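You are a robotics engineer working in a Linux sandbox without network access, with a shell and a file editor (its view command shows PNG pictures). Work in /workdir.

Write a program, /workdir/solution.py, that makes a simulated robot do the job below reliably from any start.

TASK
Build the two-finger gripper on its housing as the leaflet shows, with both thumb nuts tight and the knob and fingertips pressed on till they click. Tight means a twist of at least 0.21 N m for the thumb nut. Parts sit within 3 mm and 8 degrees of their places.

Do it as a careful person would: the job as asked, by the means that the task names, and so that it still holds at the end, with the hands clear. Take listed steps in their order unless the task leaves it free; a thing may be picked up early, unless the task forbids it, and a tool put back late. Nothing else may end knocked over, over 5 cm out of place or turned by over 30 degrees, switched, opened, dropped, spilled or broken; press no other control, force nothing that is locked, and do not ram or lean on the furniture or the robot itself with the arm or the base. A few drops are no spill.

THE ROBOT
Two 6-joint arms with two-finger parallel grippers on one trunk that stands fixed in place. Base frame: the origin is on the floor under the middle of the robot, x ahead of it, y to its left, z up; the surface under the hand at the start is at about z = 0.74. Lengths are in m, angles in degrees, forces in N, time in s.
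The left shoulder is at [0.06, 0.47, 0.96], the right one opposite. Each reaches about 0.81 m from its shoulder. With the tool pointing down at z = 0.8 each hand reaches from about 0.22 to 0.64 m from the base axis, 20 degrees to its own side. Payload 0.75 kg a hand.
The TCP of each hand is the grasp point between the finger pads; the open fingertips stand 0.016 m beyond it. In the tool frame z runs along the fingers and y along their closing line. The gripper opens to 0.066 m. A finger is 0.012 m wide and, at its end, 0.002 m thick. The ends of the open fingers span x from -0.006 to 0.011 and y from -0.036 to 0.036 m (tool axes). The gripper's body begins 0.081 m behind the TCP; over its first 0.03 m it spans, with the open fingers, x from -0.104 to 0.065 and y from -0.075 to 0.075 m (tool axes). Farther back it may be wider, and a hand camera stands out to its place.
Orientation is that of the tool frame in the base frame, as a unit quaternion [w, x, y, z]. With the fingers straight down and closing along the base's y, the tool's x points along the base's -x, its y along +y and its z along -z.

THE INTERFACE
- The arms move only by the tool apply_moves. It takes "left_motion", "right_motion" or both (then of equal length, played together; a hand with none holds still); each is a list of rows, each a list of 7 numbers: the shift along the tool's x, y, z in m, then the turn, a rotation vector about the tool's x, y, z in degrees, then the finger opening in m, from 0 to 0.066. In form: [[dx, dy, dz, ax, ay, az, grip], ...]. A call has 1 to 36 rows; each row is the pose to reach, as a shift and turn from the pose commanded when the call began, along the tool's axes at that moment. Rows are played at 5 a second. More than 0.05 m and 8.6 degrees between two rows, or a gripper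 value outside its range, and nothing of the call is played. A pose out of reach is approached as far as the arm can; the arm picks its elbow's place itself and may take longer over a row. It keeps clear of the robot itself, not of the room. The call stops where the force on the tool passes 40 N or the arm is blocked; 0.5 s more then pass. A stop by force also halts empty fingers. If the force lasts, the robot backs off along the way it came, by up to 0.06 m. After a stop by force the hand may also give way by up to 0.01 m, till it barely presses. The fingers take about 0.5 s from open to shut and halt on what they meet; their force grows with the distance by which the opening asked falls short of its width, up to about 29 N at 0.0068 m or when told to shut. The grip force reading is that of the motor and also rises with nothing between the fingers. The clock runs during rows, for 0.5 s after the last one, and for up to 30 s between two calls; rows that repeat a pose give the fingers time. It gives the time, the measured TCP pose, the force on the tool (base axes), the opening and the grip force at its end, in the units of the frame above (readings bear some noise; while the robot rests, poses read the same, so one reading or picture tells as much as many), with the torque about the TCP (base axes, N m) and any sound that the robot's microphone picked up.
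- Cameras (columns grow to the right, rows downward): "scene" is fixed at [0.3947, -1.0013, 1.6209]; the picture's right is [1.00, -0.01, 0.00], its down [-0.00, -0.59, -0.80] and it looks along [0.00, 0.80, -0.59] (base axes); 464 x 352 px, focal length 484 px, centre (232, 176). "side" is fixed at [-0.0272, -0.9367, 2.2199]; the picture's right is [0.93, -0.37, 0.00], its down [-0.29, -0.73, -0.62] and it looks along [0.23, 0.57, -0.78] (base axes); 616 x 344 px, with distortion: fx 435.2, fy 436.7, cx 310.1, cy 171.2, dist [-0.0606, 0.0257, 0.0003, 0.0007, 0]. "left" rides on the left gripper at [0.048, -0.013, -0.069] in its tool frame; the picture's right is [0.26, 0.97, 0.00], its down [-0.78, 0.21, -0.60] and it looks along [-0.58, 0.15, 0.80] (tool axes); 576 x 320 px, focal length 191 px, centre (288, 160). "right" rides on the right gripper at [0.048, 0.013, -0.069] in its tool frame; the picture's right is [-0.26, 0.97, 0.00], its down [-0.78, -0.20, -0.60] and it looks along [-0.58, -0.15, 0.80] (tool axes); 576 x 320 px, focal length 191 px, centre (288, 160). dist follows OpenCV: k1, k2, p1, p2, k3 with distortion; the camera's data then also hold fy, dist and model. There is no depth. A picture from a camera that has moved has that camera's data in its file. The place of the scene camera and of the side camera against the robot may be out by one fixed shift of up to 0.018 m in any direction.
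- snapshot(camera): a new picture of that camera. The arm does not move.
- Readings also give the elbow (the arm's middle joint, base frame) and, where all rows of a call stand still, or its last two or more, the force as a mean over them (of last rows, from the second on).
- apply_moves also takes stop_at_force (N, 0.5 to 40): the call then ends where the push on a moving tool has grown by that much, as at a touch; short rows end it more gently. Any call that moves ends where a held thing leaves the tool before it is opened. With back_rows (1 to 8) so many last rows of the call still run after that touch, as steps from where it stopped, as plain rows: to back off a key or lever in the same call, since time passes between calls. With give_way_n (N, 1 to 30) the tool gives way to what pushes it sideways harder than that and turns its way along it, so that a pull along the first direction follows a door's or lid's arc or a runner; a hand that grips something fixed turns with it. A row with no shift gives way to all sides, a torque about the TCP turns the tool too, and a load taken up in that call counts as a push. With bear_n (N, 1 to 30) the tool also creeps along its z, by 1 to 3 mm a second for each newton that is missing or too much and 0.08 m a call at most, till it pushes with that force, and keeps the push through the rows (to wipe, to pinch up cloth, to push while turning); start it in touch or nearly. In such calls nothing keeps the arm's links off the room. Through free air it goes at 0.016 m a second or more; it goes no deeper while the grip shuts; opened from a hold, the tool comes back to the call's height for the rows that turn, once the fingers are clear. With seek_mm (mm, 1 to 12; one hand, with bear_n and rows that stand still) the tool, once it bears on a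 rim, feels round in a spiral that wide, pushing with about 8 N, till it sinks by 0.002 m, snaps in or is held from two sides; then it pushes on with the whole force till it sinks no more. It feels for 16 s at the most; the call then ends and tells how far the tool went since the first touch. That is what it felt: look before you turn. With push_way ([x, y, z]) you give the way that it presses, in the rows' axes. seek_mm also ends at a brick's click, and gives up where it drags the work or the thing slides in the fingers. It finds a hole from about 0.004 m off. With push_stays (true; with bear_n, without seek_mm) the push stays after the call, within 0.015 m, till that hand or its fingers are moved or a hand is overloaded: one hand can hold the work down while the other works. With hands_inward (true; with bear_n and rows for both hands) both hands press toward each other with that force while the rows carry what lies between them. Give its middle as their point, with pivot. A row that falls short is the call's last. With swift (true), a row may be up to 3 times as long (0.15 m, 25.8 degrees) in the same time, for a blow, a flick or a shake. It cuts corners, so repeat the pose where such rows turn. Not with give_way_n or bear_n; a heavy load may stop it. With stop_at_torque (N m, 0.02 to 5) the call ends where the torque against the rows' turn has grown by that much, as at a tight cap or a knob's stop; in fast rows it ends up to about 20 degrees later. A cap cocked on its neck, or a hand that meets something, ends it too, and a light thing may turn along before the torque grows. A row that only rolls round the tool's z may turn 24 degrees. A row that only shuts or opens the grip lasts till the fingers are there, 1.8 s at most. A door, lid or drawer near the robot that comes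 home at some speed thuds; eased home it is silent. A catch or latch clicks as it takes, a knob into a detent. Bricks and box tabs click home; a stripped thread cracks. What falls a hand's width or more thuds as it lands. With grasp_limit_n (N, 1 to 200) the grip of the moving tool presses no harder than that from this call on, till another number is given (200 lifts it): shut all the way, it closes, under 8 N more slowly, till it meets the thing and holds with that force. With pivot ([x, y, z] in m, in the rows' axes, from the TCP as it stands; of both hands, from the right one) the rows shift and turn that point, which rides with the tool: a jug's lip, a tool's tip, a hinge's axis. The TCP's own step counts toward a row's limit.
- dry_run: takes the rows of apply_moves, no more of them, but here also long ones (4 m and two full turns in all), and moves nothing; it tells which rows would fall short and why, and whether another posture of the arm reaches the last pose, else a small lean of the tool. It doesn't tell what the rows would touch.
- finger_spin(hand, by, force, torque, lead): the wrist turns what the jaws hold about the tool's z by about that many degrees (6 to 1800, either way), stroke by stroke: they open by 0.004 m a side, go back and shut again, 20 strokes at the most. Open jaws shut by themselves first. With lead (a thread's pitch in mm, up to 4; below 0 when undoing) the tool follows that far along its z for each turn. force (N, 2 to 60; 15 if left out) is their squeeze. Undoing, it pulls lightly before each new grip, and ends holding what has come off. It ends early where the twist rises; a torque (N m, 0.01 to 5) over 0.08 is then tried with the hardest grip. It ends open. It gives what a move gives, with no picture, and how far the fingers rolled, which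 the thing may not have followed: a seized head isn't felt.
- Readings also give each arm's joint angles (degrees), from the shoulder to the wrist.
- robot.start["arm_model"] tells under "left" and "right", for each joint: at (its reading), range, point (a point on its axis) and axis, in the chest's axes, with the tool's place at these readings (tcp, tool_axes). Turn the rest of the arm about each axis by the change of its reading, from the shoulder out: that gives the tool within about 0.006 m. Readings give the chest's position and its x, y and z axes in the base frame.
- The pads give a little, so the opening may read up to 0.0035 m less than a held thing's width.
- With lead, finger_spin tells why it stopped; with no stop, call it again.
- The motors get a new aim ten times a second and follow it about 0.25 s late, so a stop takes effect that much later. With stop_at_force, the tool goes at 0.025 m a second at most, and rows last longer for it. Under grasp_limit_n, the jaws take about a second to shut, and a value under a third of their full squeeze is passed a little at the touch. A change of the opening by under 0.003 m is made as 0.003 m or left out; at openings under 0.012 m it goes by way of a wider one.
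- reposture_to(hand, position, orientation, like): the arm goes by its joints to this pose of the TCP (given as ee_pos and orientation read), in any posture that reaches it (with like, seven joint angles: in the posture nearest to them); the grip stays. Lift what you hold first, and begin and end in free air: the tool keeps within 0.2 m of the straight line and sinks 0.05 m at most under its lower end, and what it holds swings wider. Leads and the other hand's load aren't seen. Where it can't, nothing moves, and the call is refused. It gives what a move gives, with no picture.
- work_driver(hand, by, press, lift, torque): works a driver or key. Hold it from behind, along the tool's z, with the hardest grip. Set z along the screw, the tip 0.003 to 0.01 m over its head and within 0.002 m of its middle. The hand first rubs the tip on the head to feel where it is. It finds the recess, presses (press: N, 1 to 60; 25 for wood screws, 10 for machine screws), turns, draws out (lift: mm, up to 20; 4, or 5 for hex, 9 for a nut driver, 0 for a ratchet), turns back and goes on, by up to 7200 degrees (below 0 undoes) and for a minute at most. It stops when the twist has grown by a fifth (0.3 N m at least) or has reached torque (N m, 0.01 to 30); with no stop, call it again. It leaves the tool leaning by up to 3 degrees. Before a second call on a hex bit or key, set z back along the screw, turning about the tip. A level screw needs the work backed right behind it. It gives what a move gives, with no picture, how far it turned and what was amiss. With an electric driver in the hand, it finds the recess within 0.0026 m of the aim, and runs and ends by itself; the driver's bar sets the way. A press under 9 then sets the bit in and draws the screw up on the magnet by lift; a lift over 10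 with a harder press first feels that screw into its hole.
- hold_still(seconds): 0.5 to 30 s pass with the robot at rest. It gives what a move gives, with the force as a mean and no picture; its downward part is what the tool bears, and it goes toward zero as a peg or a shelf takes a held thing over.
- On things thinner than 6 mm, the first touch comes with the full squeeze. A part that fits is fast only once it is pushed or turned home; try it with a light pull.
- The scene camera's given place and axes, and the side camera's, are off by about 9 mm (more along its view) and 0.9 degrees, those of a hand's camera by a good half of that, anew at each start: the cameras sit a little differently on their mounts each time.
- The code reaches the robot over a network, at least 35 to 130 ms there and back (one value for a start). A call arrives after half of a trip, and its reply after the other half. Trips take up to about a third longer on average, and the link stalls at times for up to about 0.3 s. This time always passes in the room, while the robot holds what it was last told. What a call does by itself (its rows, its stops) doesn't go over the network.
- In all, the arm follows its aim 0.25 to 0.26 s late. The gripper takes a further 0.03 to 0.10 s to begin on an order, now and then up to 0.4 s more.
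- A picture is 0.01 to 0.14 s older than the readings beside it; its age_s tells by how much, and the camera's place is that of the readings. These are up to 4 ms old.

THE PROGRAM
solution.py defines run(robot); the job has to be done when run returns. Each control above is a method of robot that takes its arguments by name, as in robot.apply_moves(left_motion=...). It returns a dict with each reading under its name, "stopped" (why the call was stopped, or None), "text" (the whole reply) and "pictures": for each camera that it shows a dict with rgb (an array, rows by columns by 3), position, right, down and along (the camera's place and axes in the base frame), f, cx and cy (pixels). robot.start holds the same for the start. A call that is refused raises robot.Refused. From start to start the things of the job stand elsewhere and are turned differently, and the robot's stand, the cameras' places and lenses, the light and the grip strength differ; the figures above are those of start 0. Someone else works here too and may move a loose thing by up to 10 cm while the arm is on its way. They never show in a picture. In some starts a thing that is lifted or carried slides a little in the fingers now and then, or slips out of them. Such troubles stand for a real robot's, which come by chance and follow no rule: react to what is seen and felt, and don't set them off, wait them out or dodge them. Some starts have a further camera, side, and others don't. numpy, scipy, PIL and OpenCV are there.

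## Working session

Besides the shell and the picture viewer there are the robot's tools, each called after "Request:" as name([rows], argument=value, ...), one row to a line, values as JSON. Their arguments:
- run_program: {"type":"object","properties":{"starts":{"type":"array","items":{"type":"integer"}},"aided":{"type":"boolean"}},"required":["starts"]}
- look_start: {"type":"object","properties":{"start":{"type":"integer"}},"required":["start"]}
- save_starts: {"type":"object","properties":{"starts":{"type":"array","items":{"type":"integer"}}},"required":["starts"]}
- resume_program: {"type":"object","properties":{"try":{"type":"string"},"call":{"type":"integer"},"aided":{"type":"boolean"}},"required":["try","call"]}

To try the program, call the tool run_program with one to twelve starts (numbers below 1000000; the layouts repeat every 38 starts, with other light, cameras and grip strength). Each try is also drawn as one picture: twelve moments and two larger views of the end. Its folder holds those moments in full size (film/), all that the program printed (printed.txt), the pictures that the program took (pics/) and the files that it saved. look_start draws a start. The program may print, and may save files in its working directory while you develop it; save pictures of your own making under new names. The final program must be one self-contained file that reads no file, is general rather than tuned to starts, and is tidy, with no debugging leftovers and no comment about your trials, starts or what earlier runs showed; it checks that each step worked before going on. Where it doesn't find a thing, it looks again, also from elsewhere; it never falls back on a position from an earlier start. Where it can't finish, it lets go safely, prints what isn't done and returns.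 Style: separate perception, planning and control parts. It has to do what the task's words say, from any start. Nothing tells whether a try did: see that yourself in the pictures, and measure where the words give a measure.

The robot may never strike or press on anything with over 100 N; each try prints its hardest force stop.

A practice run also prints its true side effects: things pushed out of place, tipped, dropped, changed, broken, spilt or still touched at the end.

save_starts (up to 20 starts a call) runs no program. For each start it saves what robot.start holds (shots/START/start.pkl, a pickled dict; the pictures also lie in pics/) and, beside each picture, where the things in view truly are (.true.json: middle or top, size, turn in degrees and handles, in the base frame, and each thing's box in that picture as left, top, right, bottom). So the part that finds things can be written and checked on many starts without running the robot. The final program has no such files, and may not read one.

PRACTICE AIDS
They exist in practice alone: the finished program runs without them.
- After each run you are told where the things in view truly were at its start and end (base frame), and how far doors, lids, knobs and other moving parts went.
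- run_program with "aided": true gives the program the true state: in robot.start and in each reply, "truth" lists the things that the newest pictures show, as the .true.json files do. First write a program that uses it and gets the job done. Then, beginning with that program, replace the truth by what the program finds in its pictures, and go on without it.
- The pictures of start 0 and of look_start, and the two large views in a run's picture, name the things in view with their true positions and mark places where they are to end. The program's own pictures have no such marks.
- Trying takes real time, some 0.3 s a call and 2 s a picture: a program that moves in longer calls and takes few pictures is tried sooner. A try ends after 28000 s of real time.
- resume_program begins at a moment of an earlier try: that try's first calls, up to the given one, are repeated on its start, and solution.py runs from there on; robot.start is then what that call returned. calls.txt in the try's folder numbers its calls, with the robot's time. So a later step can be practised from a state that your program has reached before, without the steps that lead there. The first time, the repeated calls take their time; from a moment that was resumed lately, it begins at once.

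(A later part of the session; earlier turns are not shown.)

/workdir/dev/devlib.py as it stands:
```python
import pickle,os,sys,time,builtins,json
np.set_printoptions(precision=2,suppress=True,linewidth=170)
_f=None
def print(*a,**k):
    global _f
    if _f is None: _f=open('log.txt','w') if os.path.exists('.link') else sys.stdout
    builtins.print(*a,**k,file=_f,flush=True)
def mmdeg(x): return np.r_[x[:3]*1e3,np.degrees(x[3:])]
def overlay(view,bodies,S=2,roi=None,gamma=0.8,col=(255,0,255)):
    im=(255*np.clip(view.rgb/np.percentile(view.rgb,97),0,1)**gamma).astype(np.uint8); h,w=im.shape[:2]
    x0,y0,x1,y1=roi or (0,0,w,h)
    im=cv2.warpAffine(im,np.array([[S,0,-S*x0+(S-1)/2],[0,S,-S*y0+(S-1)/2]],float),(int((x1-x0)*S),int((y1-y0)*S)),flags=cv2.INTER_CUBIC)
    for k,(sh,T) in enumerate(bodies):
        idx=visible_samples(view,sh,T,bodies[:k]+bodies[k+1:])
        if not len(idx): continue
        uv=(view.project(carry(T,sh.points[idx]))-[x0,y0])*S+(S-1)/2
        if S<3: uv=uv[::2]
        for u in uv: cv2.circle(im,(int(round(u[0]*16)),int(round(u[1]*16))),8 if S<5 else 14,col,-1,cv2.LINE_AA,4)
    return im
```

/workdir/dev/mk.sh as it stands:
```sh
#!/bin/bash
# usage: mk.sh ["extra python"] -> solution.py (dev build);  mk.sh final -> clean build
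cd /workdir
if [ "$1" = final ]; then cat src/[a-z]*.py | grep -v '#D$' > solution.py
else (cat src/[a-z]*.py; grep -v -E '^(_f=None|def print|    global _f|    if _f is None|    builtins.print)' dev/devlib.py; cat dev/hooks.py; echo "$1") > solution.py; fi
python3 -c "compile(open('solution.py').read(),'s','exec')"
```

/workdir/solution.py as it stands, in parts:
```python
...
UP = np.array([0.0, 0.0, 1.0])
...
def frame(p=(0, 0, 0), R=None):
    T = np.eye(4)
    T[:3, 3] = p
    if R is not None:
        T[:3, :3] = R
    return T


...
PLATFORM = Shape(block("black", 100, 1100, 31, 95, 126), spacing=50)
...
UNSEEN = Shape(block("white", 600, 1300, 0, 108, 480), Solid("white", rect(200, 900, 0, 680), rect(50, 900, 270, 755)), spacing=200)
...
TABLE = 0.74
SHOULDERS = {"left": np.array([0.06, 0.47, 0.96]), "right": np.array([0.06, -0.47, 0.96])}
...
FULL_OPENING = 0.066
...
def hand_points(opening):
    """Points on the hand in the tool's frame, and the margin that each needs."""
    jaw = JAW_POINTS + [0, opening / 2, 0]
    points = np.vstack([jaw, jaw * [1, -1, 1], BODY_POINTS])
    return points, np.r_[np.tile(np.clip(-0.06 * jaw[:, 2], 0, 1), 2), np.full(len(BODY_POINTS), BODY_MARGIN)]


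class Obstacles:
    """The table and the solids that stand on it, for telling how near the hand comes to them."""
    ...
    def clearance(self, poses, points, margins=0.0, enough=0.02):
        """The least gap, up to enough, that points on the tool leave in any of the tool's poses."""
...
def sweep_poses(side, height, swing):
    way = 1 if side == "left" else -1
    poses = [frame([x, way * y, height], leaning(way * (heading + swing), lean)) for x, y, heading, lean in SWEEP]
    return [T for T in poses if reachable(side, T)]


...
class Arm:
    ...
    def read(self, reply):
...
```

```bash
cd /workdir; cat src/f_finding.py; cat dev/e2.py dev/e3.py
```

```text
# ======================================================================================
# Perception: finding things
# ======================================================================================

# Ranges of brightness, red over green and blue over green, all as logarithms against the table's wood.
COLOURS = {
    "black": ((-9, -0.2, -0.25), (-0.8, 0.2, 0.28)), "blue": ((-0.8, -0.7, 0.3), (0.2, -0.35, 0.7)),
    "brass": ((-1.4, 0.08, -1.6), (0.2, 0.33, -0.25)), "green": ((-1.9, -0.9, -0.9), (-0.4, -0.14, 0.03)),
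    "navy": ((-1.6, -0.4, 0.36), (-0.3, 0.05, 1.2)), "orange": ((-1.1, 0.38, -1.2), (0.0, 0.66, -0.2)),
    "red": ((-1.3, 0.55, -0.2), (-0.1, 1.3, 0.25)), "slate": ((-1.4, -0.26, 0.18), (-0.35, -0.09, 0.38)),
    "steel": ((-0.85, -0.2, -0.08), (0.5, 0.04, 0.28)), "white": ((-0.15, -0.19, 0.07), (0.6, -0.06, 0.26))}
COLOUR_BLUR = np.array([0.15, 0.04, 0.05], np.float32)
WHOLE_TABLE = (0.18, 0.74, -0.62, 0.62)


def silhouette(view, bodies, grow):
    """The pixels that bodies cover, and those within grow of them."""
    mask = np.zeros(view.size[::-1], np.uint8)
    for shape, T in bodies:
        for solid in shape.solids:
            corners = carry(T, solid.corners)
            corners = corners[(corners - view.eye) @ view.T[:3, 2] > 2 * MM]
            if len(corners) > 2:
                cv2.fillConvexPoly(mask, cv2.convexHull(np.clip(view.project(corners), -2e4, 2e4).round().astype(np.int32)), 1)
    return cv2.dilate(mask, np.ones((2 * grow + 1,) * 2, np.uint8)) > 0


def sample(image, pixels):
    return cv2.remap(image, pixels.astype(np.float32), None, cv2.INTER_LINEAR, borderMode=cv2.BORDER_CONSTANT)


class Clues:
    """A view's colours against the table's and its edges, wherever nothing known explains them."""

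    def __init__(self, view):
        self.view = view
        rgb = cv2.GaussianBlur(view.rgb.astype(np.float32), (0, 0), 0.7)
        red, green, blue = np.moveaxis(rgb, 2, 0)
        warm = (red > 1.15 * blue) & (green > 1.04 * blue) & (red > 0.5 * np.percentile(red[::4, ::4], 80))
        logs = np.log((rgb / (np.median(rgb[warm], 0) if warm.any() else np.float32(200)) + 0.1) / 1.1)
        hues = np.dstack([logs.mean(2), logs[..., 0] - logs[..., 1], logs[..., 2] - logs[..., 1]]).astype(np.float32)
        wooden = np.exp(-0.5 * ((hues / np.float32([0.35, 0.05, 0.07])) ** 2).sum(2))
        level = cv2.GaussianBlur(hues * wooden[..., None], (0, 0), 12) / (cv2.GaussianBlur(wooden, (0, 0), 12)[..., None] + 0.01)
        off = np.maximum(np.abs(hues - level) - np.float32([0.05, 0.01, 0.02]), 0) / np.float32([0.13, 0.025, 0.04])
        self.hues = np.dstack([hues, np.exp(-0.5 * (off ** 2).sum(2))])
        gx, gy = (cv2.Sobel(view.tones, cv2.CV_32F, *order) / 8 for order in ((1, 0), (0, 1)))
        tensor = np.dstack([(gx * gx).sum(2), (gx * gy).sum(2), (gy * gy).sum(2)])
        energy = tensor[..., :1] + tensor[..., 2:]
        self.edges = tensor / (energy + 0.25 * cv2.dilate(energy, np.ones((5, 5)))[..., None] + 0.024 ** 2) * 1.3
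        self.jaws = silhouette(view, view.jaws(), 5)
        self.explain([], None)

    def explain(self, bodies, table):
        """Leaves open what is neither one of the bodies nor beyond the table's bounds."""
        closed = self.jaws | silhouette(self.view, bodies, 1)
        if table:
            x, y, _ = np.moveaxis(self.view.on_level(np.indices(self.view.size).T, TABLE), 2, 0)
            closed |= (x < table[0]) | (x > table[1]) | (y < table[2]) | (y > table[3])
        self.open = (~closed).astype(np.float32)

    def colour(self, pixels, names):
        """From 1 where pixels have the named colours to -1 where they have not."""
        hues = sample(self.hues, pixels)
        low, high = (np.array([COLOURS[name][k] for name in names], np.float32) for k in (0, 1))
        within = np.exp(-0.5 * (((hues[..., :3] - np.clip(hues[..., :3], low, high)) / COLOUR_BLUR) ** 2).sum(-1))
        return within * (2 - 1.4 * hues[..., 3]) - 1

    def rate(self, shape, T, shifts):
        """For a shape at T moved by each shift: the evidence of its edges, that of its colours, and how much of it shows."""
        view, eye = self.view, carry(inverse(T), self.view.eye)
        chosen = np.flatnonzero(shape.outline(eye)[0])
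        chosen = chosen[::len(chosen) // 160 + 1]
        chosen = chosen[~shape.hides(eye, shape.points[chosen])]
        faces, names, angle = shape.surface(eye, 50)
        if not len(chosen) or not len(faces):
            return np.zeros((3, len(shifts)))
        points = carry(T, shape.points[chosen])
        along = view.project(points + 0.1 * shape.steps[chosen] @ T[:3, :3].T) - view.project(points)
        lengths, (tx, ty) = np.linalg.norm(along, axis=1), unit(along).T
        pixels = view.project(points + shifts[:, None])
        edges = (sample(self.edges, pixels) * np.c_[ty * ty - 0.4 * tx * tx, -2.8 * tx * ty, tx * tx - 0.4 * ty * ty]).sum(2)
        edges = (edges * sample(self.open, pixels)) @ lengths / (lengths.sum() + 1e-9)
        pixels = view.project(carry(T, faces) + shifts[:, None])
        shown = sample(self.open, pixels)
        size = view.focal * np.sqrt(angle * len(faces))
        return size * np.array([edges, (self.colour(pixels, names) * shown).mean(1), shown.mean(1)])


class Sighting:
    """A pose at which pictures show a kind of thing, and how well they do."""

    def __init__(self, shape, pose, evidence, clues):
        self.pose, self.middle, self.clues = pose, carry(pose, shape.middle), clues
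        self.score = merit(evidence)
        self.edges, self.colour = evidence[:2] / (evidence[2] + 6)
        quality = self.score / (evidence[2] + 6)
        self.likely = self.edges > 0.24 and quality > 0.24 and self.score > 6
        self.certain = self.edges > 0.3 and quality > 0.35 and self.score > 16


def merit(evidence):
    edges, colour, shown = evidence
    return edges + 0.35 * colour - 0.22 * shown


def level_grid(x0, x1, y0, y1, pitch):
    x, y = np.meshgrid(np.arange(x0, x1 + 1e-9, pitch), np.arange(y0, y1 + 1e-9, pitch), indexing="ij")
    return np.dstack([x, y, 0 * x])


def likely_places(shape, rest, all_clues, region):
    """Places in a region of the table, those first at which the pictures have most of a shape's colour."""
    pitch, corners = 4 * MM, carry(rest, shape.corners)
    grid, height = level_grid(*region, pitch) + TABLE * UP, min(corners[:, 2].max(), 0.055)
    names = shape.surface(shape.middle + [0.1, 0.1, 0.3], 50)[1]
    name = "steel" if names.count("steel") > 0.7 * len(names) else max(sorted(set(names) - {"steel"}), key=names.count)
    total, weight = np.zeros(grid.shape[:2]), np.zeros(grid.shape[:2])
    for clues in all_clues:
        for share in (0.25, 0.7):
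            pixels = clues.view.project(grid + share * height * UP)
            shown = sample(clues.open, pixels) * np.minimum(0.25 / np.linalg.norm(grid - clues.view.eye, axis=2), 1) ** 3
            value = np.maximum(clues.colour(pixels, [name]), 0)
            if name == "steel":
                value = (value + sample(clues.edges, pixels)[..., ::2].sum(2)) / 2
            total, weight = total + shown * value, weight + shown
    width = np.ptp(corners[:, :2], axis=0).max()
    heat = cv2.GaussianBlur(total / (weight + 1), (0, 0), width / 4.5 / pitch)
    heat -= 0.7 * cv2.GaussianBlur(heat, (0, 0), (width / 2 + 8 * MM) / pitch)
    peaks = np.argwhere((heat >= cv2.dilate(heat, np.ones((7, 7)))) & (heat > 0.01))
    return [grid[i, j] for i, j in sorted(peaks, key=lambda p: -heat[tuple(p)])]


def best_clues(all_clues, point, count=5):
    """The views that show a point best."""
    def worth(clues):
        ring = clues.view.project(point + disc(40, 0, sides=8) * MM)
        return sample(clues.open, ring[None]).mean() / max(np.linalg.norm(point - clues.view.eye), 0.2) ** 2

    return [c for c in sorted(all_clues, key=worth, reverse=True)[:count] if worth(c) > 1.5]


def search(shape, rest, period, clues, place, radius):
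    """The best pose of a shape that rests on the table within radius of a place, turned any way."""
    corners = carry(rest, shape.corners)
    centred = frame(np.r_[-(corners.min(0) + corners.max(0))[:2] / 2, 0]) @ rest
    reach = np.ptp(corners[:, :2], axis=0).max() / 2

    def best(yaws, about, span, pitch):
        shifts = level_grid(-span, span, -span, span, pitch).reshape(-1, 3)
        results = []
        for yaw in yaws:
            evidence = sum(c.rate(shape, about_z(yaw, about) @ centred, shifts) for c in clues)
            k = merit(evidence).argmax()
            results.append((merit(evidence)[k], yaw, about + shifts[k], evidence[:, k]))
        return sorted(results, key=lambda r: -r[0])

    pitch = max(reach / 16, 1.6 * MM)
    step = min(np.degrees(2 * pitch / reach), period / 3) if period else 0
    starts = []
    for result in best(np.arange(0, period, step) if period else [0], place, radius, pitch):
        if len(starts) < 3 and all(abs(wrap(result[1] - other[1], period)) > 2.1 * step for other in starts):
            starts.append(result)
    finals = []
    for _, yaw, about, _ in starts:
        for share in (0.4, 0.15):
            final = best(yaw + step * share * np.arange(-1, 2) if period else [0], about, 4 * pitch * share, pitch * share)[0]
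            _, yaw, about, _ = final
        finals.append(final)
    _, yaw, about, evidence = max(finals, key=lambda r: r[0])
    return Sighting(shape, about_z(yaw, about) @ centred, evidence, clues)


def sightings(shape, period, all_clues, region, rest=np.eye(4), views=5):
    """Where in a region the pictures show a shape, the best first."""
    found = []
    apart = np.ptp(carry(rest, shape.corners)[:, :2], axis=0).max() / 2 + 6 * MM
    for place in likely_places(shape, rest, all_clues, region)[:10]:
        clues = best_clues(all_clues, place + 0.01 * UP, views)
        if clues and all(np.linalg.norm((s.middle - place)[:2]) > apart for s in found if s.likely):
            found.append(search(shape, rest, period, clues, place, 8 * MM + 0.4 * shape.radius))
            if found[-1].certain and found[-1].edges > 0.44:
                break
    return sorted(found, key=lambda s: -s.score)


def bare_table(all_clues):
    """A grid on the table, and at each of its points how surely some picture shows bare wood there."""
    grid = level_grid(0.1, 0.9, -0.75, 0.75, 4 * MM) + TABLE * UP
    wood = np.zeros(grid.shape[:2], np.float32)
    for clues in all_clues:
        near = np.linalg.norm(grid - clues.view.eye, axis=2) < 0.5
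        wood = np.maximum(wood, near * sample(clues.hues[..., 3] * ~clues.jaws, clues.view.project(grid)))
    return grid, wood


def table_bounds(grid, wood):
    x = grid[np.median(wood[:, np.abs(grid[0, :, 1]) < 0.5], 1) > 0.5, 0, 0]
    y = grid[0, np.median(wood[np.abs(grid[:, 0, 0] - 0.45) < 0.2], 0) > 0.5, 1]
    return (x.min() + 5 * MM, 0.8, min(y.min() + 6 * MM, -0.5), max(y.max() - 6 * MM, 0.5)) if len(x) and len(y) else None


def leaflet_pose(grid, wood):
    """The middle of the leaflet's lower edge: bare wood before and beside it, none behind."""
    pitch, half = grid[1, 0, 0] - grid[0, 0, 0], LEAFLET_WIDTH * MM / 2
    local = level_grid(-0.1, 0.1, -0.28, 0.28, pitch)
    best = -np.inf, None
    for yaw in np.arange(-25, 25.1, 1.0):
        x, y, _ = np.moveaxis(local @ about_z(yaw)[:3, :3], 2, 0)
        pattern = ((x > -0.015) & (x < 0.06) & (np.abs(y) < half + 0.015)) * np.where((x > 0) & (np.abs(y) < half), -1, 1)
        fit = cv2.filter2D(wood - 0.5, -1, pattern.astype(np.float32), borderType=cv2.BORDER_CONSTANT)
        fit[(grid[..., 0] < 0.45) | (grid[..., 0] > 0.78)] = -np.inf
        best = max(best, (fit.max(), about_z(yaw, grid.reshape(-1, 3)[fit.argmax()])), key=lambda b: b[0])
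    return best[1]


class Survey:
    """Finds things in a set of views and enters them in the scene."""

    def __init__(self, scene):
        self.scene, self.clues = scene, []

    def add(self, views):
        self.clues += [Clues(view) for view in views]
        self.register()

    def register(self):
        """Sets each view's pose by the things that it shows."""
        for clues in self.clues:
            before = self.scene.state()
            self.scene.observe(clues.view, self.scene.in_view(clues.view, 0.35))
            self.scene.restore(before)
        self.explain()

    def explain(self):
        for clues in self.clues:
            clues.explain(self.scene.bodies(clues.view) + self.scene.fixtures, self.scene.table)

    def enter(self, thing, sighting, views=3):
        self.scene.sight(thing, sighting.pose, sighting.clues[0].view)
        for arm in sorted(self.scene.arms, key=lambda a: a is not sighting.clues[0].view.arm):
            for clues in best_clues([c for c in self.clues if c.view.arm is arm], sighting.pose[:3, 3], views):
                self.scene.observe(clues.view, [thing])
        self.register() if thing.shape.radius > 0.05 else self.explain()

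    def lay_out(self, housing):
        """Finds the housing, by it the cameras' errors, and then the table's bounds and the leaflet."""
        found = sightings(housing.shape, 360, self.clues, (0.25, 0.62, -0.35, 0.35), views=1)
        if not found or not found[0].likely:
            return
        self.enter(housing, found[0], 6)
        housing.lost, place = True, housing.pose()[:3, 3]
        self.explain()
        again = search(housing.shape, np.eye(4), 360, best_clues(self.clues, place), place, 5 * MM)
        if abs(yaw_of(inverse(again.pose) @ housing.local)) > 90:
            housing.local = housing.local @ about_z(180)
        housing.lost = False
        grid, wood = bare_table(self.clues)
        self.scene.table = table_bounds(grid, wood)
        self.scene.fixtures[1:] = [(LEAFLET, leaflet_pose(grid, wood))]
        self.explain()

    def candidates(self, thing, region):
        return sightings(self.scene.with_load(thing), thing.kind.period, self.clues, region)
import sys,glob
for f in sorted(glob.glob('/workdir/src/[a-z]*.py'))+['/workdir/dev/%s.py'%n for n in 'devlib truthlib mont lv'.split()]: exec(compile(open(f).read(),f,'exec'))
exec(open('/workdir/dev/e2.py').read())
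TK['fingertip']=FINGERTIP
class FakeRobot:
    def __init__(s,start): s.start=start
def load_survey(s,run='024'):
    start,out=pickle.load(open(f'/workdir/runs/{run}_start{s}/survey.pkl','rb'))
    arms={side:Arm(FakeRobot(start),side) for side in SHOULDERS}; scene=Scene(list(arms.values())); views=[]; T={}
    for o in out:
        tr=o['truth'] or []
        for t in (tr['things'] if isinstance(tr,dict) else tr): T[(t['name'],tuple(np.round(t['centre'][:2],2)))]=t
        if o['side']=='scene': continue
        arm=arms[o['side']]; arm.read(o['reply']); views.append(View(dict(o['pic'],rgb=cv2.imdecode(o['pic']['rgb'],1)),arm))
    return scene,views,list(T.values()),start
STARTS=[0,1,2,3,4,5,6,7,8,12,13,26]
```

```bash
cd /workdir; cat > dev/lint.py <<'E'
import ast,builtins,sys,symtable,re
src=open('solution.py').read(); t=ast.parse(src)
top=symtable.symtable(src,'s','exec'); G={s.get_name() for s in top.get_symbols() if s.is_assigned() or s.is_imported() or s.is_namespace()}|set(dir(builtins))
def walk(tb):
    for s in tb.get_symbols():
        if s.is_global() and s.is_referenced() and s.get_name() not in G: print('undefined',s.get_name(),'in',tb.get_name())
        if tb.get_type()=='function' and s.is_local() and not s.is_referenced() and not s.is_parameter() and s.get_name()!='_' and not any(s.get_name() in [x.get_name() for x in c.get_symbols()] for c in tb.get_children()): print('unused local',s.get_name(),'in',tb.get_name())
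    for c in tb.get_children(): walk(c)
walk(top)
if len(sys.argv)>1:
    names=[n.name for n in ast.walk(t) if isinstance(n,(ast.FunctionDef,ast.ClassDef))]+[s for s in G-set(dir(builtins))]+[n.attr for n in ast.walk(t) if isinstance(n,ast.Attribute) and isinstance(n.ctx,ast.Store)]
    for n in sorted(set(names)):
        if len(re.findall(r'\b%s\b'%n,src))<2: print('unused',n)
attrs={n.attr for n in ast.walk(t) if isinstance(n,ast.Attribute) and isinstance(n.ctx,ast.Load)}
known={n.name for n in ast.walk(t) if isinstance(n,(ast.FunctionDef,ast.ClassDef))}|{n.attr for n in ast.walk(t) if isinstance(n,ast.Attribute) and isinstance(n.ctx,ast.Store)}
import numpy as np,cv2
for m in (np,np.ndarray,np.linalg,cv2,list,dict,set,str): known|=set(dir(m))
print('unknown attrs',sorted(attrs-known))
E
dev/mk.sh final; python3 dev/lint.py all; dev/mk.sh; python3 dev/lint.py
cat > /tmp/t.py <<'E'
exec(open('/workdir/dev/e2.py').read())
ob=Obstacles([(PLATFORM,frame(TABLE*UP)),(UNSEEN,frame(TABLE*UP))])
for side in SHOULDERS:
  for h,sw in ((0.9,0),(0.93,25),(0.89,-25),(0.93,0)):
    P=sweep_poses(side,h,sw); print(side,h,sw,len(P),[int(ob.clearance(T,*hand_points(FULL_OPENING))*1e3) for T in P])
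E
python3 /tmp/t.py
```

```text
unused local i in genexpr
unused local outline in tooth
unused local z in tooth
unused local k in genexpr
unused local arm in enter
unused local height in plan_route
unused local pull in plan_route
unused local spot_costs in plan_staging
unused local way in sweep_poses
unused local drift in line
unused local still in trim
unknown attrs ['AIM', 'DOUBT', 'GAP', 'JOINT_DOUBT', 'JOINT_DRIFT', 'JOINT_FLEX', 'Refused', 'SCALES', 'TIGHT', 'TREMOR', 'TREMOR_TRAVEL', 'apply_moves', 'as_matrix', 'as_quat', 'as_rotvec', 'from_matrix', 'from_quat', 'reposture_to', 'snapshot']
unused local i in genexpr
unused local outline in tooth
unused local z in tooth
unused local k in genexpr
unused local arm in enter
unused local height in plan_route
unused local pull in plan_route
unused local spot_costs in plan_staging
unused local way in sweep_poses
unused local drift in line
unused local still in trim
unused local ix in checkpoint
unknown attrs ['AIM', 'DOUBT', 'GAP', 'JOINT_DOUBT', 'JOINT_DRIFT', 'JOINT_FLEX', 'SCALES', 'TIGHT', 'TREMOR', 'TREMOR_TRAVEL', '_getframe', 'apply_moves', 'as_matrix', 'as_quat', 'as_rotvec', 'co_name', 'exists', 'f_code', 'format_exc', 'from_matrix', 'from_quat', 'path', 'print', 'process_time', 'reposture_to', 'snapshot', 'stdout', 'time']
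left 0.9 0 13 [20, 20, 20, 20, 20, 20, 20, 20, 20, 20, 20, 20, 20]
left 0.93 25 13 [20, 20, 20, 20, 20, 20, 20, 20, 20, 20, 20, 20, 20]
left 0.89 -25 13 [20, 20, 20, 20, 20, 20, 20, 20, 20, 20, 20, 20, 20]
left 0.93 0 13 [20, 20, 20, 20, 20, 20, 20, 20, 20, 20, 20, 20, 20]
right 0.9 0 13 [20, 20, 20, 20, 20, 20, 20, 20, 20, 20, 20, 20, 20]
right 0.93 25 13 [20, 20, 20, 20, 20, 20, 20, 20, 20, 20, 20, 20, 20]
right 0.89 -25 13 [20, 20, 20, 20, 20, 20, 20, 20, 20, 20, 20, 20, 20]
right 0.93 0 13 [20, 20, 20, 20, 20, 20, 20, 20, 20, 20, 20, 20, 20]
```

```bash
cd /workdir; dev/mk.sh "STOP=3"
```

```text
(no output)
```

Request:
run_program(starts=[1,4])

```text
start 1: the program ran to its end; ended at 204 s after 173 calls; force stops 0; side effects: none; picture: runs/025_start1/film.png
truly, at the start (base frame, m): gripper housing middle [0.449, -0.042, 0.792], turned -93.0 degrees; motor middle [0.362, -0.031, 0.772], turned -91.0 degrees; driver board middle [0.314, 0.339, 0.756], turned 170.0 degrees; capacitor middle [0.421, 0.151, 0.756], turned -83.0 degrees; rack guide middle [0.46, 0.284, 0.755], turned -104.0 degrees; gripper cover middle [0.663, 0.32, 0.744], turned 96.0 degrees; pinion middle [0.473, -0.348, 0.76], turned 153.0 degrees; guide bush middle [0.536, -0.148, 0.748], turned 17.0 degrees; dowel pin middle [0.294, -0.173, 0.753], turned 11.0 degrees; toothed rack middle [0.558, -0.41, 0.76], turned 104.0 degrees; thick washer middle [0.276, -0.005, 0.766], turned -105.0 degrees; gripper finger middle [0.439, -0.199, 0.772], turned -113.0 degrees; dowel pin middle [0.24, 0.145, 0.753], turned -148.0 degrees; toothed rack middle [0.592, -0.043, 0.76], turned -90.0 degrees; thick washer middle [0.265, -0.049, 0.766], turned -105.0 degrees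; gripper finger middle [0.237, -0.135, 0.772], turned 175.0 degrees
truly, at the end (base frame, m): gripper housing middle [0.449, -0.042, 0.792], turned -93.0 degrees; motor middle [0.449, -0.042, 0.799], turned -93.0 degrees; driver board middle [0.451, -0.012, 0.79], turned -92.0 degrees; capacitor middle [0.447, -0.072, 0.79], turned -180.0 degrees; rack guide middle [0.46, 0.284, 0.755], turned -104.0 degrees; gripper cover middle [0.663, 0.32, 0.744], turned 96.0 degrees; pinion middle [0.473, -0.348, 0.76], turned 153.0 degrees; guide bush middle [0.536, -0.148, 0.748], turned 17.0 degrees; dowel pin middle [0.294, -0.173, 0.753], turned 11.0 degrees; toothed rack middle [0.558, -0.41, 0.76], turned 104.0 degrees; thick washer middle [0.276, -0.005, 0.766], turned -105.0 degrees; gripper finger middle [0.439, -0.199, 0.772], turned -113.0 degrees; dowel pin middle [0.24, 0.145, 0.753], turned -148.0 degrees; toothed rack middle [0.592, -0.043, 0.76], turned -90.0 degrees; thick washer middle [0.265, -0.049, 0.766], turned -105.0 degrees; gripper finger middle [0.237, -0.135, 0.772], turned 175.0 degrees

start 4: the program ran to its end; ended at 223 s after 166 calls; force stops 0; side effects: none; picture: runs/025_start4/film.png
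truly, at the start (base frame, m): gripper housing middle [0.38, -0.055, 0.792], turned 86.0 degrees; motor middle [0.401, 0.367, 0.772], turned -4.0 degrees; driver board middle [0.343, 0.096, 0.756], turned 62.0 degrees; capacitor middle [0.596, 0.313, 0.756], turned 61.0 degrees; rack guide middle [0.309, 0.222, 0.755], turned 57.0 degrees; gripper cover middle [0.519, 0.253, 0.744], turned -95.0 degrees; pinion middle [0.571, -0.398, 0.76], turned -103.0 degrees; guide bush middle [0.468, -0.15, 0.748], turned 36.0 degrees; dowel pin middle [0.577, 0.036, 0.753], turned -47.0 degrees; toothed rack middle [0.245, -0.166, 0.76], turned 124.0 degrees; thick washer middle [0.242, -0.017, 0.766], turned -101.0 degrees; gripper finger middle [0.295, -0.375, 0.772], turned 71.0 degrees; dowel pin middle [0.369, 0.41, 0.753], turned 25.0 degrees; toothed rack middle [0.39, -0.251, 0.76], turned 77.0 degrees; thick washer middle [0.233, -0.062, 0.766], turned -101.0 degrees; gripper finger middle [0.218, -0.347, 0.772], turned -6.0 degrees
truly, at the end (base frame, m): gripper housing middle [0.38, -0.055, 0.792], turned 86.0 degrees; motor middle [0.381, -0.055, 0.799], turned -113.0 degrees; driver board middle [0.379, -0.085, 0.79], turned 86.0 degrees; capacitor middle [0.382, -0.025, 0.79], turned -18.0 degrees; rack guide middle [0.309, 0.222, 0.755], turned 57.0 degrees; gripper cover middle [0.519, 0.253, 0.744], turned -95.0 degrees; pinion middle [0.571, -0.398, 0.76], turned -103.0 degrees; guide bush middle [0.468, -0.15, 0.748], turned 36.0 degrees; dowel pin middle [0.577, 0.036, 0.753], turned -47.0 degrees; toothed rack middle [0.245, -0.166, 0.76], turned 124.0 degrees; thick washer middle [0.242, -0.017, 0.766], turned -101.0 degrees; gripper finger middle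 [0.295, -0.375, 0.772], turned 71.0 degrees; dowel pin middle [0.369, 0.41, 0.753], turned 25.0 degrees; toothed rack middle [0.39, -0.251, 0.76], turned 77.0 degrees; thick washer middle [0.233, -0.062, 0.766], turned -101.0 degrees; gripper finger middle [0.218, -0.347, 0.772], turned -6.0 degrees
```

```bash
cd /workdir; cat runs/025_start1/log.txt | cut -c1-220; echo; cat runs/025_start4/log.txt | cut -c1-220
```

```text
CHECKPOINT 0 call 56
INSTALL driver board left lean -22 w 0.04 cost 8.1 t 32
  see #26 [0.3  0.22 0.42] capacito 0.36
  see #27 [-0.4   0.13  0.58] rack gui 0.41
  closed 38.8 33.4 [-1.22  0.67 -0.55 -0.04 -0.73  0.15]
  see #28 [ 0.45 -0.25 -0.03] driver b 0.64 capacito 0.08
  in hand [-0.25 -0.03 -0.02 -0.05 -0.14  0.09]
  SLID 0.55 0.61 [ 0.47  0.24  0.89 -0.2  -1.63  0.82]
  see #29 [ 0.07 -0.57 -1.01] housing 0.69 driver b 0.61 rack 0.44
  see #30 [ 0.05  0.16 -0.13] housing 0.66 driver b 0.64
  entry [ 0.13 -0.31  0.82 -0.15 -0.03  0.1 ]
  lower 19.0/0(0.9,-0.8)2 17.7/2(0.8,-0.2)3 14.2/1(0.3,-0.0)2 .. 5.2/1(0.6,-0.2)4 4.6/3(0.4,-0.1)2 3.3/5(0.6,-0.3)4 0.8/5(0.8,-0.4)5 -1.7/5(0.8,-0.4)5 -1.8/7(0.9,-0.6)10
  SLID 0.68 0.74 [-1.72  0.02  2.52  0.13  1.49 -0.27]
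  see #31 [-0.4  -0.29 -0.04] housing 0.65 driver b 0.74
  DOWN [ 0.46 -0.95 -6.49 -1.71 -0.35  0.09]
  see #32  housing 0.67
  SEATED driver board [ 0.1   0.36 -0.93] 0.76
CHECKPOINT 1 call 92
INSTALL capacitor left lean 29 w 0.016 cost 8.7 t 120
  see #33 [-1.    0.58 -0.22] 
  see #34 [-0.17 -0.15  0.09] 
  closed 14.6 33.1 [-0.07 -0.4   0.82  0.05 -0.14  0.07]
  SLID 0.74 0.79 [-1.37  0.13  1.71  0.03  3.28 -0.  ]
  see #35 [0.13 0.08 0.12] capacito 0.79
  in hand [-2.04  0.42  2.1  -0.    4.23  0.02]
  see #36 [ 0.39  0.13 -0.54] housing 0.64 capacito 0.75 finger 0.36
  see #37 [-0.12  0.04 -0.21] housing 0.63 capacito 0.68 finger 0.36
  entry [ 0.04  0.42 -0.62 -0.33  0.03  0.05]
  lower 22.0/2(-2.3,0.2)-2 19.4/2(0.6,0.8)1 18.4/3(1.4,-0.0)2 .. 8.7/4(1.6,-1.3)2 7.3/5(1.6,-1.5)3 6.2/6(1.7,-1.5)5 5.6/8(1.9,-1.4)6 2.9/8(2.2,-1.8)6 1.8/9(2.4,-2.0)8
  see #38 [ 0.4  -0.24 -0.15] housing 0.60 capacito 0.61 finger 0.38
  DOWN [ 2.15 -1.58  1.75 -0.38 -0.16 -0.09]
  see #39  housing 0.63 finger 0.36
  SEATED capacitor [ 0.07 -0.11 -1.02] 0.56 0.25 0.16 0.22 0.21
CHECKPOINT 2 call 129
INSTALL motor right lean 8 w 0.032 cost 1.1 t 88
  see #40 [-0.35 -0.19 -0.74] housing 0.62
  see #41 [ 0.1   0.16 -0.02] housing 0.62
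  closed 30.9 32.8 [ 0.44  1.02  0.32  0.57 -0.29 -0.08]
  see #42 [ 0.12 -0.16  0.05] housing 0.63 motor 0.69
  in hand [-0.05 -0.14 -0.14 -0.13  0.04  0.01]
  see #43 [ 0.35 -0.11  0.66] housing 0.66 motor 0.69
  see #44 [ 0.14 -0.04 -0.63] housing 0.62 motor 0.72
  entry [-0.19 -0.69 -1.68 -0.1   0.13  0.06]
  lower 29.0/2(-0.1,1.5)-0 25.4/1(0.6,1.1)0 21.6/-1(0.5,-0.1)0 .. 8.6/-1(1.0,0.5)0 6.8/1(0.3,0.6)-4 3.3/-0(-0.0,-0.1)0 2.3/2(-0.1,-0.2)0 -0.6/1(0.9,0.6)2 -0.8/3(1.1,0.9)10
  see #45 [-0.4  -0.05  0.38] housing 0.59 motor 0.75
  DOWN [ 0.62  0.69 -0.32  0.17 -0.27 -0.01]
  see #46  housing 0.64
  SEATED motor [-0.01 -0.08  1.1 ] 0.78
END 3 real 319 s, cpu 88 s

  find finger 27 e0.42 c0.24 [ 218.57 -348.23] 13 e0.69 c0.46 [268.09  43.21]
  again finger 25 e0.40 c0.23 [ 218.57 -348.23] 12 e0.71 c0.44 [267.61  42.01]
  again finger 54 e0.43 c0.50 [ 218.17 -349.11] 13 e0.65 c0.54 [264.01  20.25]
CHECKPOINT 0 call 62
INSTALL driver board right lean 15 w 0.04 cost 8.4 t 92
  see #29 [ 1.41 -0.54 -1.62] 
  see #30 [ 0.09 -0.12 -0.16] 
  closed 38.7 33.1 [-0.85  0.45  0.11  0.1  -0.28  0.21]
  see #31 [-0.12  0.11  0.31] driver b 0.75
  in hand [-0.03 -0.06  0.13  0.12  0.1   0.04]
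  see #32 [-0.59 -0.52  0.74] housing 0.74 driver b 0.72
  see #33 [-0.09 -0.19  0.34] housing 0.71 driver b 0.73
  entry [-0.27 -0.25 -0.57  0.1   0.12  0.02]
  lower 21.0/1(0.1,0.4)2 17.6/0(0.1,0.2)0 16.7/2(0.2,0.5)3 .. 9.4/2(0.5,1.0)2 6.4/1(0.3,0.8)3 4.1/2(0.2,0.9)2 1.0/1(-0.4,0.2)2 -0.4/2(0.3,0.8)4 -0.8/4(0.6,1.5)13
  see #34 [ 0.07 -0.42 -0.08] housing 0.70 driver b 0.64
  DOWN [ 0.58  0.63 -0.7   0.2  -0.03 -0.34]
  see #35  housing 0.73
  SEATED driver board [ 0.03 -0.06 -1.39] 0.68
CHECKPOINT 1 call 95
INSTALL capacitor left lean 15 w 0.016 cost 2.4 t 32
  see #36 [0.39 0.47 1.06] 
  see #37 [-0.18  0.03  0.35] 
  closed 14.5 32.7 [-0.72  0.3   0.29 -0.14 -0.29  0.02]
  see #38 [-0.05 -0.    0.09] capacito 0.75
  in hand [-0.27  0.05 -0.    0.07 -0.47 -0.01]
  see #39 [-0.03 -1.1  -2.69] housing 0.72 capacito 0.68
  see #40 [-0.18 -0.44  0.24] housing 0.69 capacito 0.62
  entry [-0.18  0.24 -0.41 -0.13 -0.09  0.13]
  lower 19.8/-0(0.2,0.5)-2 19.6/2(1.1,-1.1)2 18.8/4(0.7,-0.7)2 18.6/6(0.7,-1.0)14
    [call 126] the left tool went since the first touch: [-0.0013, 0.0006, -0.0153] stopped in row 2 (left hand): it sank and bears again, or is held from two sides
  SEEK [-0.18 -2.17  3.47 -2.04 -1.42 -0.29] the left tool went since the first touch: [-0.0013, 0.0006, -0.0153] stopped in row 2 (left hand): it sank and bears again, or is held from two sides
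  SLID 0.38 0.52 [ 1.35 -0.03 -0.2  -0.04 -1.13 -0.  ]
  SLID 0.52 0.61 [-5.55  0.06  6.96  0.1  15.52 -0.02]
  see #41 [0.14 0.1  0.03] housing 0.66 capacito 0.61
  DOWN [ 0.39 -0.72 -0.94 12.43 -2.5  -0.07]
  see #42  housing 0.72
  SEATED capacitor [ 0.19 -0.02 -0.56] 0.63
CHECKPOINT 2 call 131
INSTALL motor left lean 15 w 0.032 cost 3.6 t 184
  see #43 [-1.85  1.27  1.06] 
  see #44 [-0.08  0.24 -0.13] 
  closed 30.8 32.8 [-0.19 -0.29  0.85 -0.15 -0.03  0.22]
  see #45 [0.06 0.02 0.27] motor 0.73
  in hand [-0.12  0.14 -0.   -0.09 -0.05  0.01]
  see #46 [ 0.3  -1.17 -2.05] housing 0.67 motor 0.74
  see #47 [ 0.03  0.04 -0.21] housing 0.65 motor 0.76
  entry [ 0.01  0.48  1.19  0.07  0.01 -0.11]
  lower 25.1/1(0.6,-0.6)0 20.1/-2(-0.4,0.1)-0 16.3/-1(-0.1,-0.6)1 .. 9.8/1(-0.2,0.2)-0 7.9/2(0.2,-0.9)2 5.2/1(0.2,-0.4)1 1.7/0(0.1,-0.3)1 -0.3/1(0.2,-0.5)2 -0.4/3(0.3,-0.9)13
  see #48 [ 0.28  0.08 -0.01] housing 0.61 motor 0.78
  DOWN [ 0.65 -0.68 -0.27 -0.27 -0.12  0.3 ]
  see #49  housing 0.66
  SEATED motor [ 0.13 -0.16  0.6 ] 0.75
END 3 real 364 s, cpu 122 s
```

Request:
run_program(starts=[0,1,2,3,4,5])

```text
start 0: the program ran to its end; ended at 1604 s after 1185 calls; force stops 0; side effects: none; picture: runs/026_start0/film.png
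truly, at the start (base frame, m): gripper housing middle [0.418, 0.128, 0.792], turned -162.0 degrees; motor middle [0.27, 0.315, 0.772], turned 71.0 degrees; driver board middle [0.555, 0.332, 0.756], turned -167.0 degrees; capacitor middle [0.235, 0.185, 0.756], turned 51.0 degrees; rack guide middle [0.314, 0.436, 0.755], turned -145.0 degrees; gripper cover middle [0.472, 0.342, 0.744], turned -115.0 degrees; pinion middle [0.43, -0.168, 0.76], turned -56.0 degrees; guide bush middle [0.463, -0.274, 0.748], turned 49.0 degrees; toothed rack middle [0.606, -0.286, 0.76], turned -117.0 degrees; thick washer middle [0.268, -0.019, 0.766], turned -94.0 degrees; gripper finger middle [0.205, 0.042, 0.772], turned -136.0 degrees; dowel pin middle [0.317, 0.257, 0.753], turned -46.0 degrees; toothed rack middle [0.292, -0.247, 0.76], turned 130.0 degrees; thick washer middle [0.265, -0.065, 0.766], turned -94.0 degrees; gripper finger middle [0.492, 0.002, 0.772], turned 168.0 degrees; pinion knob middle [0.402, -0.073, 0.746], turned 102.0 degrees
truly, at the end (base frame, m): gripper housing middle [0.418, 0.129, 0.792], turned -162.0 degrees; motor middle [0.417, 0.129, 0.799], turned 90.0 degrees; driver board middle [0.447, 0.139, 0.79], turned -162.0 degrees; capacitor middle [0.39, 0.12, 0.79], turned -139.0 degrees; rack guide middle [0.417, 0.129, 0.809], turned -162.0 degrees; gripper cover middle [0.418, 0.128, 0.828], turned -162.0 degrees; pinion middle [0.417, 0.128, 0.831], turned -34.0 degrees; guide bush middle [0.417, 0.129, 0.833], turned 124.0 degrees; toothed rack middle [0.415, 0.135, 0.831], turned 18.0 degrees; gripper finger middle [0.394, 0.12, 0.866], turned -163.0 degrees; toothed rack middle [0.42, 0.121, 0.831], turned -162.0 degrees; thick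 washer middle [0.477, 0.149, 0.834], turned -102.0 degrees; gripper finger middle [0.335, 0.26, 0.772], turned -30.0 degrees; pinion knob middle [0.417, 0.128, 0.85], turned 138.0 degrees; thumb nut middle [0.477, 0.149, 0.848], turned -50.0 degrees; fingertip middle [0.524, -0.214, 0.751], turned 26.0 degrees
FAILED at 17 Setback('the finger is not where it was')

start 1: the program ran to its end; ended at 544 s after 464 calls; force stops 0; side effects: none; picture: runs/026_start1/film.png
truly, at the start (base frame, m): gripper housing middle [0.449, -0.042, 0.792], turned -93.0 degrees; motor middle [0.362, -0.031, 0.772], turned -91.0 degrees; driver board middle [0.314, 0.339, 0.756], turned 170.0 degrees; capacitor middle [0.421, 0.151, 0.756], turned -83.0 degrees; rack guide middle [0.46, 0.284, 0.755], turned -104.0 degrees; gripper cover middle [0.663, 0.32, 0.744], turned 96.0 degrees; pinion middle [0.473, -0.348, 0.76], turned 153.0 degrees; guide bush middle [0.536, -0.148, 0.748], turned 17.0 degrees; dowel pin middle [0.294, -0.173, 0.753], turned 11.0 degrees; toothed rack middle [0.558, -0.41, 0.76], turned 104.0 degrees; thick washer middle [0.276, -0.005, 0.766], turned -105.0 degrees; gripper finger middle [0.439, -0.199, 0.772], turned -113.0 degrees; dowel pin middle [0.24, 0.145, 0.753], turned -148.0 degrees; toothed rack middle [0.592, -0.043, 0.76], turned -90.0 degrees; thick washer middle [0.265, -0.049, 0.766], turned -105.0 degrees; gripper finger middle [0.237, -0.135, 0.772], turned 175.0 degrees
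truly, at the end (base frame, m): gripper housing middle [0.447, -0.04, 0.792], turned -93.0 degrees; motor middle [0.447, -0.04, 0.799], turned -93.0 degrees; driver board middle [0.449, -0.009, 0.79], turned -94.0 degrees; rack guide middle [0.447, -0.04, 0.809], turned 87.0 degrees; gripper cover middle [0.663, 0.32, 0.744], turned 96.0 degrees; pinion middle [0.447, -0.04, 0.831], turned 162.0 degrees; guide bush middle [0.536, -0.148, 0.748], turned 17.0 degrees; dowel pin middle [0.426, -0.089, 0.794], turned -67.0 degrees; toothed rack middle [0.455, -0.04, 0.831], turned -93.0 degrees; thick washer middle [0.276, -0.005, 0.766], turned -105.0 degrees; gripper finger middle [0.439, -0.199, 0.772], turned -113.0 degrees; dowel pin middle [0.468, 0.009, 0.794], turned -61.0 degrees; toothed rack middle [0.592, -0.043, 0.76], turned -90.0 degrees; thick washer middle [0.265, -0.049, 0.766], turned -105.0 degrees; gripper finger middle [0.237, -0.135, 0.772], turned 175.0 degrees; pinion knob middle [0.318, -0.242, 0.746], turned 165.0 degrees
FAILED at 8 Setback("the rack can't be reached")

start 2: the program ran to its end; ended at 481 s after 421 calls; force stops 0; side effects: none; picture: runs/026_start2/film.png
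truly, at the start (base frame, m): gripper housing middle [0.462, -0.05, 0.792], turned -89.0 degrees; motor middle [0.312, 0.282, 0.772], turned 21.0 degrees; driver board middle [0.423, 0.355, 0.756], turned -72.0 degrees; capacitor middle [0.35, 0.228, 0.756], turned 175.0 degrees; rack guide middle [0.439, 0.166, 0.755], turned -83.0 degrees; gripper cover middle [0.572, 0.178, 0.744], turned 72.0 degrees; pinion middle [0.601, -0.311, 0.76], turned -177.0 degrees; guide bush middle [0.5, -0.197, 0.748], turned 145.0 degrees; toothed rack middle [0.348, -0.355, 0.76], turned 115.0 degrees; thick washer middle [0.303, -0.079, 0.766], turned -86.0 degrees; gripper finger middle [0.363, -0.092, 0.772], turned 42.0 degrees; dowel pin middle [0.557, -0.032, 0.753], turned -83.0 degrees; toothed rack middle [0.512, -0.317, 0.76], turned 131.0 degrees; thick washer middle [0.306, -0.124, 0.766], turned -86.0 degrees; gripper finger middle [0.375, -0.248, 0.772], turned 66.0 degrees; pinion knob middle [0.568, -0.218, 0.746], turned -9.0 degrees
truly, at the end (base frame, m): gripper housing middle [0.462, -0.05, 0.792], turned -89.0 degrees; motor middle [0.462, -0.05, 0.799], turned -97.0 degrees; driver board middle [0.461, -0.019, 0.79], turned 91.0 degrees; rack guide middle [0.462, -0.05, 0.809], turned -89.0 degrees; gripper cover middle [0.572, 0.178, 0.744], turned 72.0 degrees; pinion middle [0.462, -0.05, 0.831], turned -166.0 degrees; guide bush middle [0.5, -0.197, 0.748], turned 145.0 degrees; toothed rack middle [0.455, -0.05, 0.831], turned 91.0 degrees; thick washer middle [0.303, -0.079, 0.766], turned -86.0 degrees; gripper finger middle [0.363, -0.092, 0.772], turned 42.0 degrees; dowel pin middle [0.479, 0.0, 0.794], turned 128.0 degrees; toothed rack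 middle [0.47, -0.049, 0.831], turned -89.0 degrees; thick washer middle [0.306, -0.124, 0.766], turned -86.0 degrees; gripper finger middle [0.375, -0.248, 0.772], turned 66.0 degrees; pinion knob middle [0.568, -0.218, 0.746], turned -9.0 degrees; thumb nut middle [0.588, 0.011, 0.752], turned -81.0 degrees
FAILED at 9 Setback("the cover can't be reached")

start 3: the program ran to its end; ended at 865 s after 660 calls; force stops 0; side effects: none; picture: runs/026_start3/film.png
truly, at the start (base frame, m): gripper housing middle [0.465, 0.021, 0.792], turned -91.0 degrees; motor middle [0.343, 0.157, 0.772], turned 1.0 degrees; driver board middle [0.272, 0.356, 0.756], turned 159.0 degrees; capacitor middle [0.255, 0.123, 0.756], turned -136.0 degrees; rack guide middle [0.472, 0.187, 0.755], turned -4.0 degrees; gripper cover middle [0.535, 0.35, 0.744], turned 90.0 degrees; pinion middle [0.335, -0.137, 0.76], turned 78.0 degrees; guide bush middle [0.609, -0.188, 0.748], turned -69.0 degrees; dowel pin middle [0.277, 0.248, 0.753], turned -7.0 degrees; toothed rack middle [0.443, -0.245, 0.76], turned 18.0 degrees; thick washer middle [0.314, 0.003, 0.766], turned -90.0 degrees; gripper finger middle [0.243, 0.046, 0.772], turned -54.0 degrees; dowel pin middle [0.281, -0.144, 0.753], turned -98.0 degrees; toothed rack middle [0.599, -0.118, 0.76], turned 157.0 degrees; thick washer middle [0.314, -0.043, 0.766], turned -90.0 degrees; gripper finger middle [0.464, -0.127, 0.772], turned 176.0 degrees
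truly, at the end (base frame, m): gripper housing middle [0.465, 0.021, 0.792], turned -91.0 degrees; motor middle [0.465, 0.021, 0.799], turned 29.0 degrees; driver board middle [0.465, 0.052, 0.79], turned -92.0 degrees; capacitor middle [0.464, -0.009, 0.79], turned -60.0 degrees; rack guide middle [0.465, 0.021, 0.809], turned -91.0 degrees; gripper cover middle [0.465, 0.021, 0.828], turned 89.0 degrees; pinion middle [0.465, 0.021, 0.831], turned 39.0 degrees; guide bush middle [0.464, 0.021, 0.833], turned -46.0 degrees; dowel pin middle [0.484, 0.071, 0.794], turned 125.0 degrees; toothed rack middle [0.473, 0.022, 0.831], turned -92.0 degrees; thick washer middle [0.314, 0.003, 0.766], turned -90.0 degrees; gripper finger middle [0.243, 0.046, 0.772], turned -54.0 degrees; dowel pin middle [0.446, -0.028, 0.794], turned -100.0 degrees; toothed rack middle [0.457, 0.021, 0.831], turned 89.0 degrees; thick washer middle [0.314, -0.043, 0.766], turned -90.0 degrees; gripper finger middle [0.464, -0.127, 0.772], turned 176.0 degrees
FAILED at 12 Setback('something beside the washer is not where it was')

start 4: the program ran to its end; ended at 1092 s after 888 calls; force stops 0; side effects: none; picture: runs/026_start4/film.png
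truly, at the start (base frame, m): gripper housing middle [0.38, -0.055, 0.792], turned 86.0 degrees; motor middle [0.401, 0.367, 0.772], turned -4.0 degrees; driver board middle [0.343, 0.096, 0.756], turned 62.0 degrees; capacitor middle [0.596, 0.313, 0.756], turned 61.0 degrees; rack guide middle [0.309, 0.222, 0.755], turned 57.0 degrees; gripper cover middle [0.519, 0.253, 0.744], turned -95.0 degrees; pinion middle [0.571, -0.398, 0.76], turned -103.0 degrees; guide bush middle [0.468, -0.15, 0.748], turned 36.0 degrees; dowel pin middle [0.577, 0.036, 0.753], turned -47.0 degrees; toothed rack middle [0.245, -0.166, 0.76], turned 124.0 degrees; thick washer middle [0.242, -0.017, 0.766], turned -101.0 degrees; gripper finger middle [0.295, -0.375, 0.772], turned 71.0 degrees; dowel pin middle [0.369, 0.41, 0.753], turned 25.0 degrees; toothed rack middle [0.39, -0.251, 0.76], turned 77.0 degrees; thick washer middle [0.233, -0.062, 0.766], turned -101.0 degrees; gripper finger middle [0.218, -0.347, 0.772], turned -6.0 degrees
truly, at the end (base frame, m): gripper housing middle [0.38, -0.055, 0.792], turned 86.0 degrees; motor middle [0.381, -0.055, 0.799], turned -115.0 degrees; driver board middle [0.378, -0.086, 0.79], turned 86.0 degrees; capacitor middle [0.383, -0.025, 0.79], turned -18.0 degrees; rack guide middle [0.381, -0.054, 0.809], turned -94.0 degrees; gripper cover middle [0.381, -0.055, 0.828], turned -94.0 degrees; pinion middle [0.38, -0.055, 0.831], turned -51.0 degrees; guide bush middle [0.381, -0.055, 0.833], turned 62.0 degrees; dowel pin middle [0.359, -0.103, 0.794], turned -96.0 degrees; toothed rack middle [0.388, -0.059, 0.831], turned -94.0 degrees; thick washer middle [0.384, 0.008, 0.834], turned 11.0 degrees; gripper finger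 middle [0.383, -0.029, 0.866], turned 86.0 degrees; dowel pin middle [0.401, -0.006, 0.794], turned 81.0 degrees; toothed rack middle [0.373, -0.053, 0.831], turned 86.0 degrees; thick washer middle [0.376, -0.118, 0.834], turned 131.0 degrees; gripper finger middle [0.378, -0.083, 0.866], turned -95.0 degrees

start 5: the program ran to its end; ended at 816 s after 662 calls; force stops 0; side effects: gripper cover is still touched; picture: runs/026_start5/film.png
truly, at the start (base frame, m): gripper housing middle [0.468, 0.001, 0.792], turned 105.0 degrees; motor middle [0.234, 0.205, 0.772], turned 131.0 degrees; driver board middle [0.331, 0.274, 0.756], turned -35.0 degrees; capacitor middle [0.318, 0.18, 0.756], turned -172.0 degrees; rack guide middle [0.369, 0.456, 0.755], turned 154.0 degrees; gripper cover middle [0.49, 0.225, 0.744], turned -173.0 degrees; pinion middle [0.331, -0.032, 0.76], turned -35.0 degrees; guide bush middle [0.207, -0.159, 0.748], turned 10.0 degrees; toothed rack middle [0.429, -0.308, 0.76], turned -12.0 degrees; thick washer middle [0.248, -0.03, 0.766], turned -79.0 degrees; gripper finger middle [0.513, -0.292, 0.772], turned -3.0 degrees; dowel pin middle [0.317, 0.029, 0.753], turned -132.0 degrees; toothed rack middle [0.475, -0.233, 0.76], turned 27.0 degrees; thick washer middle [0.257, -0.076, 0.766], turned -79.0 degrees; gripper finger middle [0.351, -0.226, 0.772], turned -115.0 degrees; pinion knob middle [0.353, -0.087, 0.746], turned 7.0 degrees
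truly, at the end (base frame, m): gripper housing middle [0.468, 0.001, 0.792], turned 105.0 degrees; motor middle [0.468, 0.001, 0.799], turned -138.0 degrees; driver board middle [0.476, -0.028, 0.79], turned 106.0 degrees; capacitor middle [0.461, 0.03, 0.79], turned -141.0 degrees; rack guide middle [0.469, 0.002, 0.809], turned -74.0 degrees; gripper cover middle [0.469, -0.013, 1.024], turned 106.0 degrees; pinion middle [0.468, 0.001, 0.831], turned -31.0 degrees; guide bush middle [0.207, -0.159, 0.748], turned 10.0 degrees; toothed rack middle [0.477, 0.002, 0.831], turned -75.0 degrees; thick washer middle [0.248, -0.03, 0.766], turned -79.0 degrees; gripper finger middle [0.513, -0.292, 0.772], turned -3.0 degrees; toothed rack middle [0.469, 0.0, 0.827], turned 107.0 degrees; thick washer middle [0.257, -0.076, 0.766], turned -79.0 degrees; gripper finger middle [0.351, -0.226, 0.772], turned -115.0 degrees; pinion knob middle [0.353, -0.087, 0.746], turned 7.0 degrees; thumb nut middle [0.316, -0.168, 0.752], turned -167.0 degrees
FAILED at 9 Setback('there is no room to put the cover down')
The left hand is not out of the way: there is no room to put the cover down.
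```

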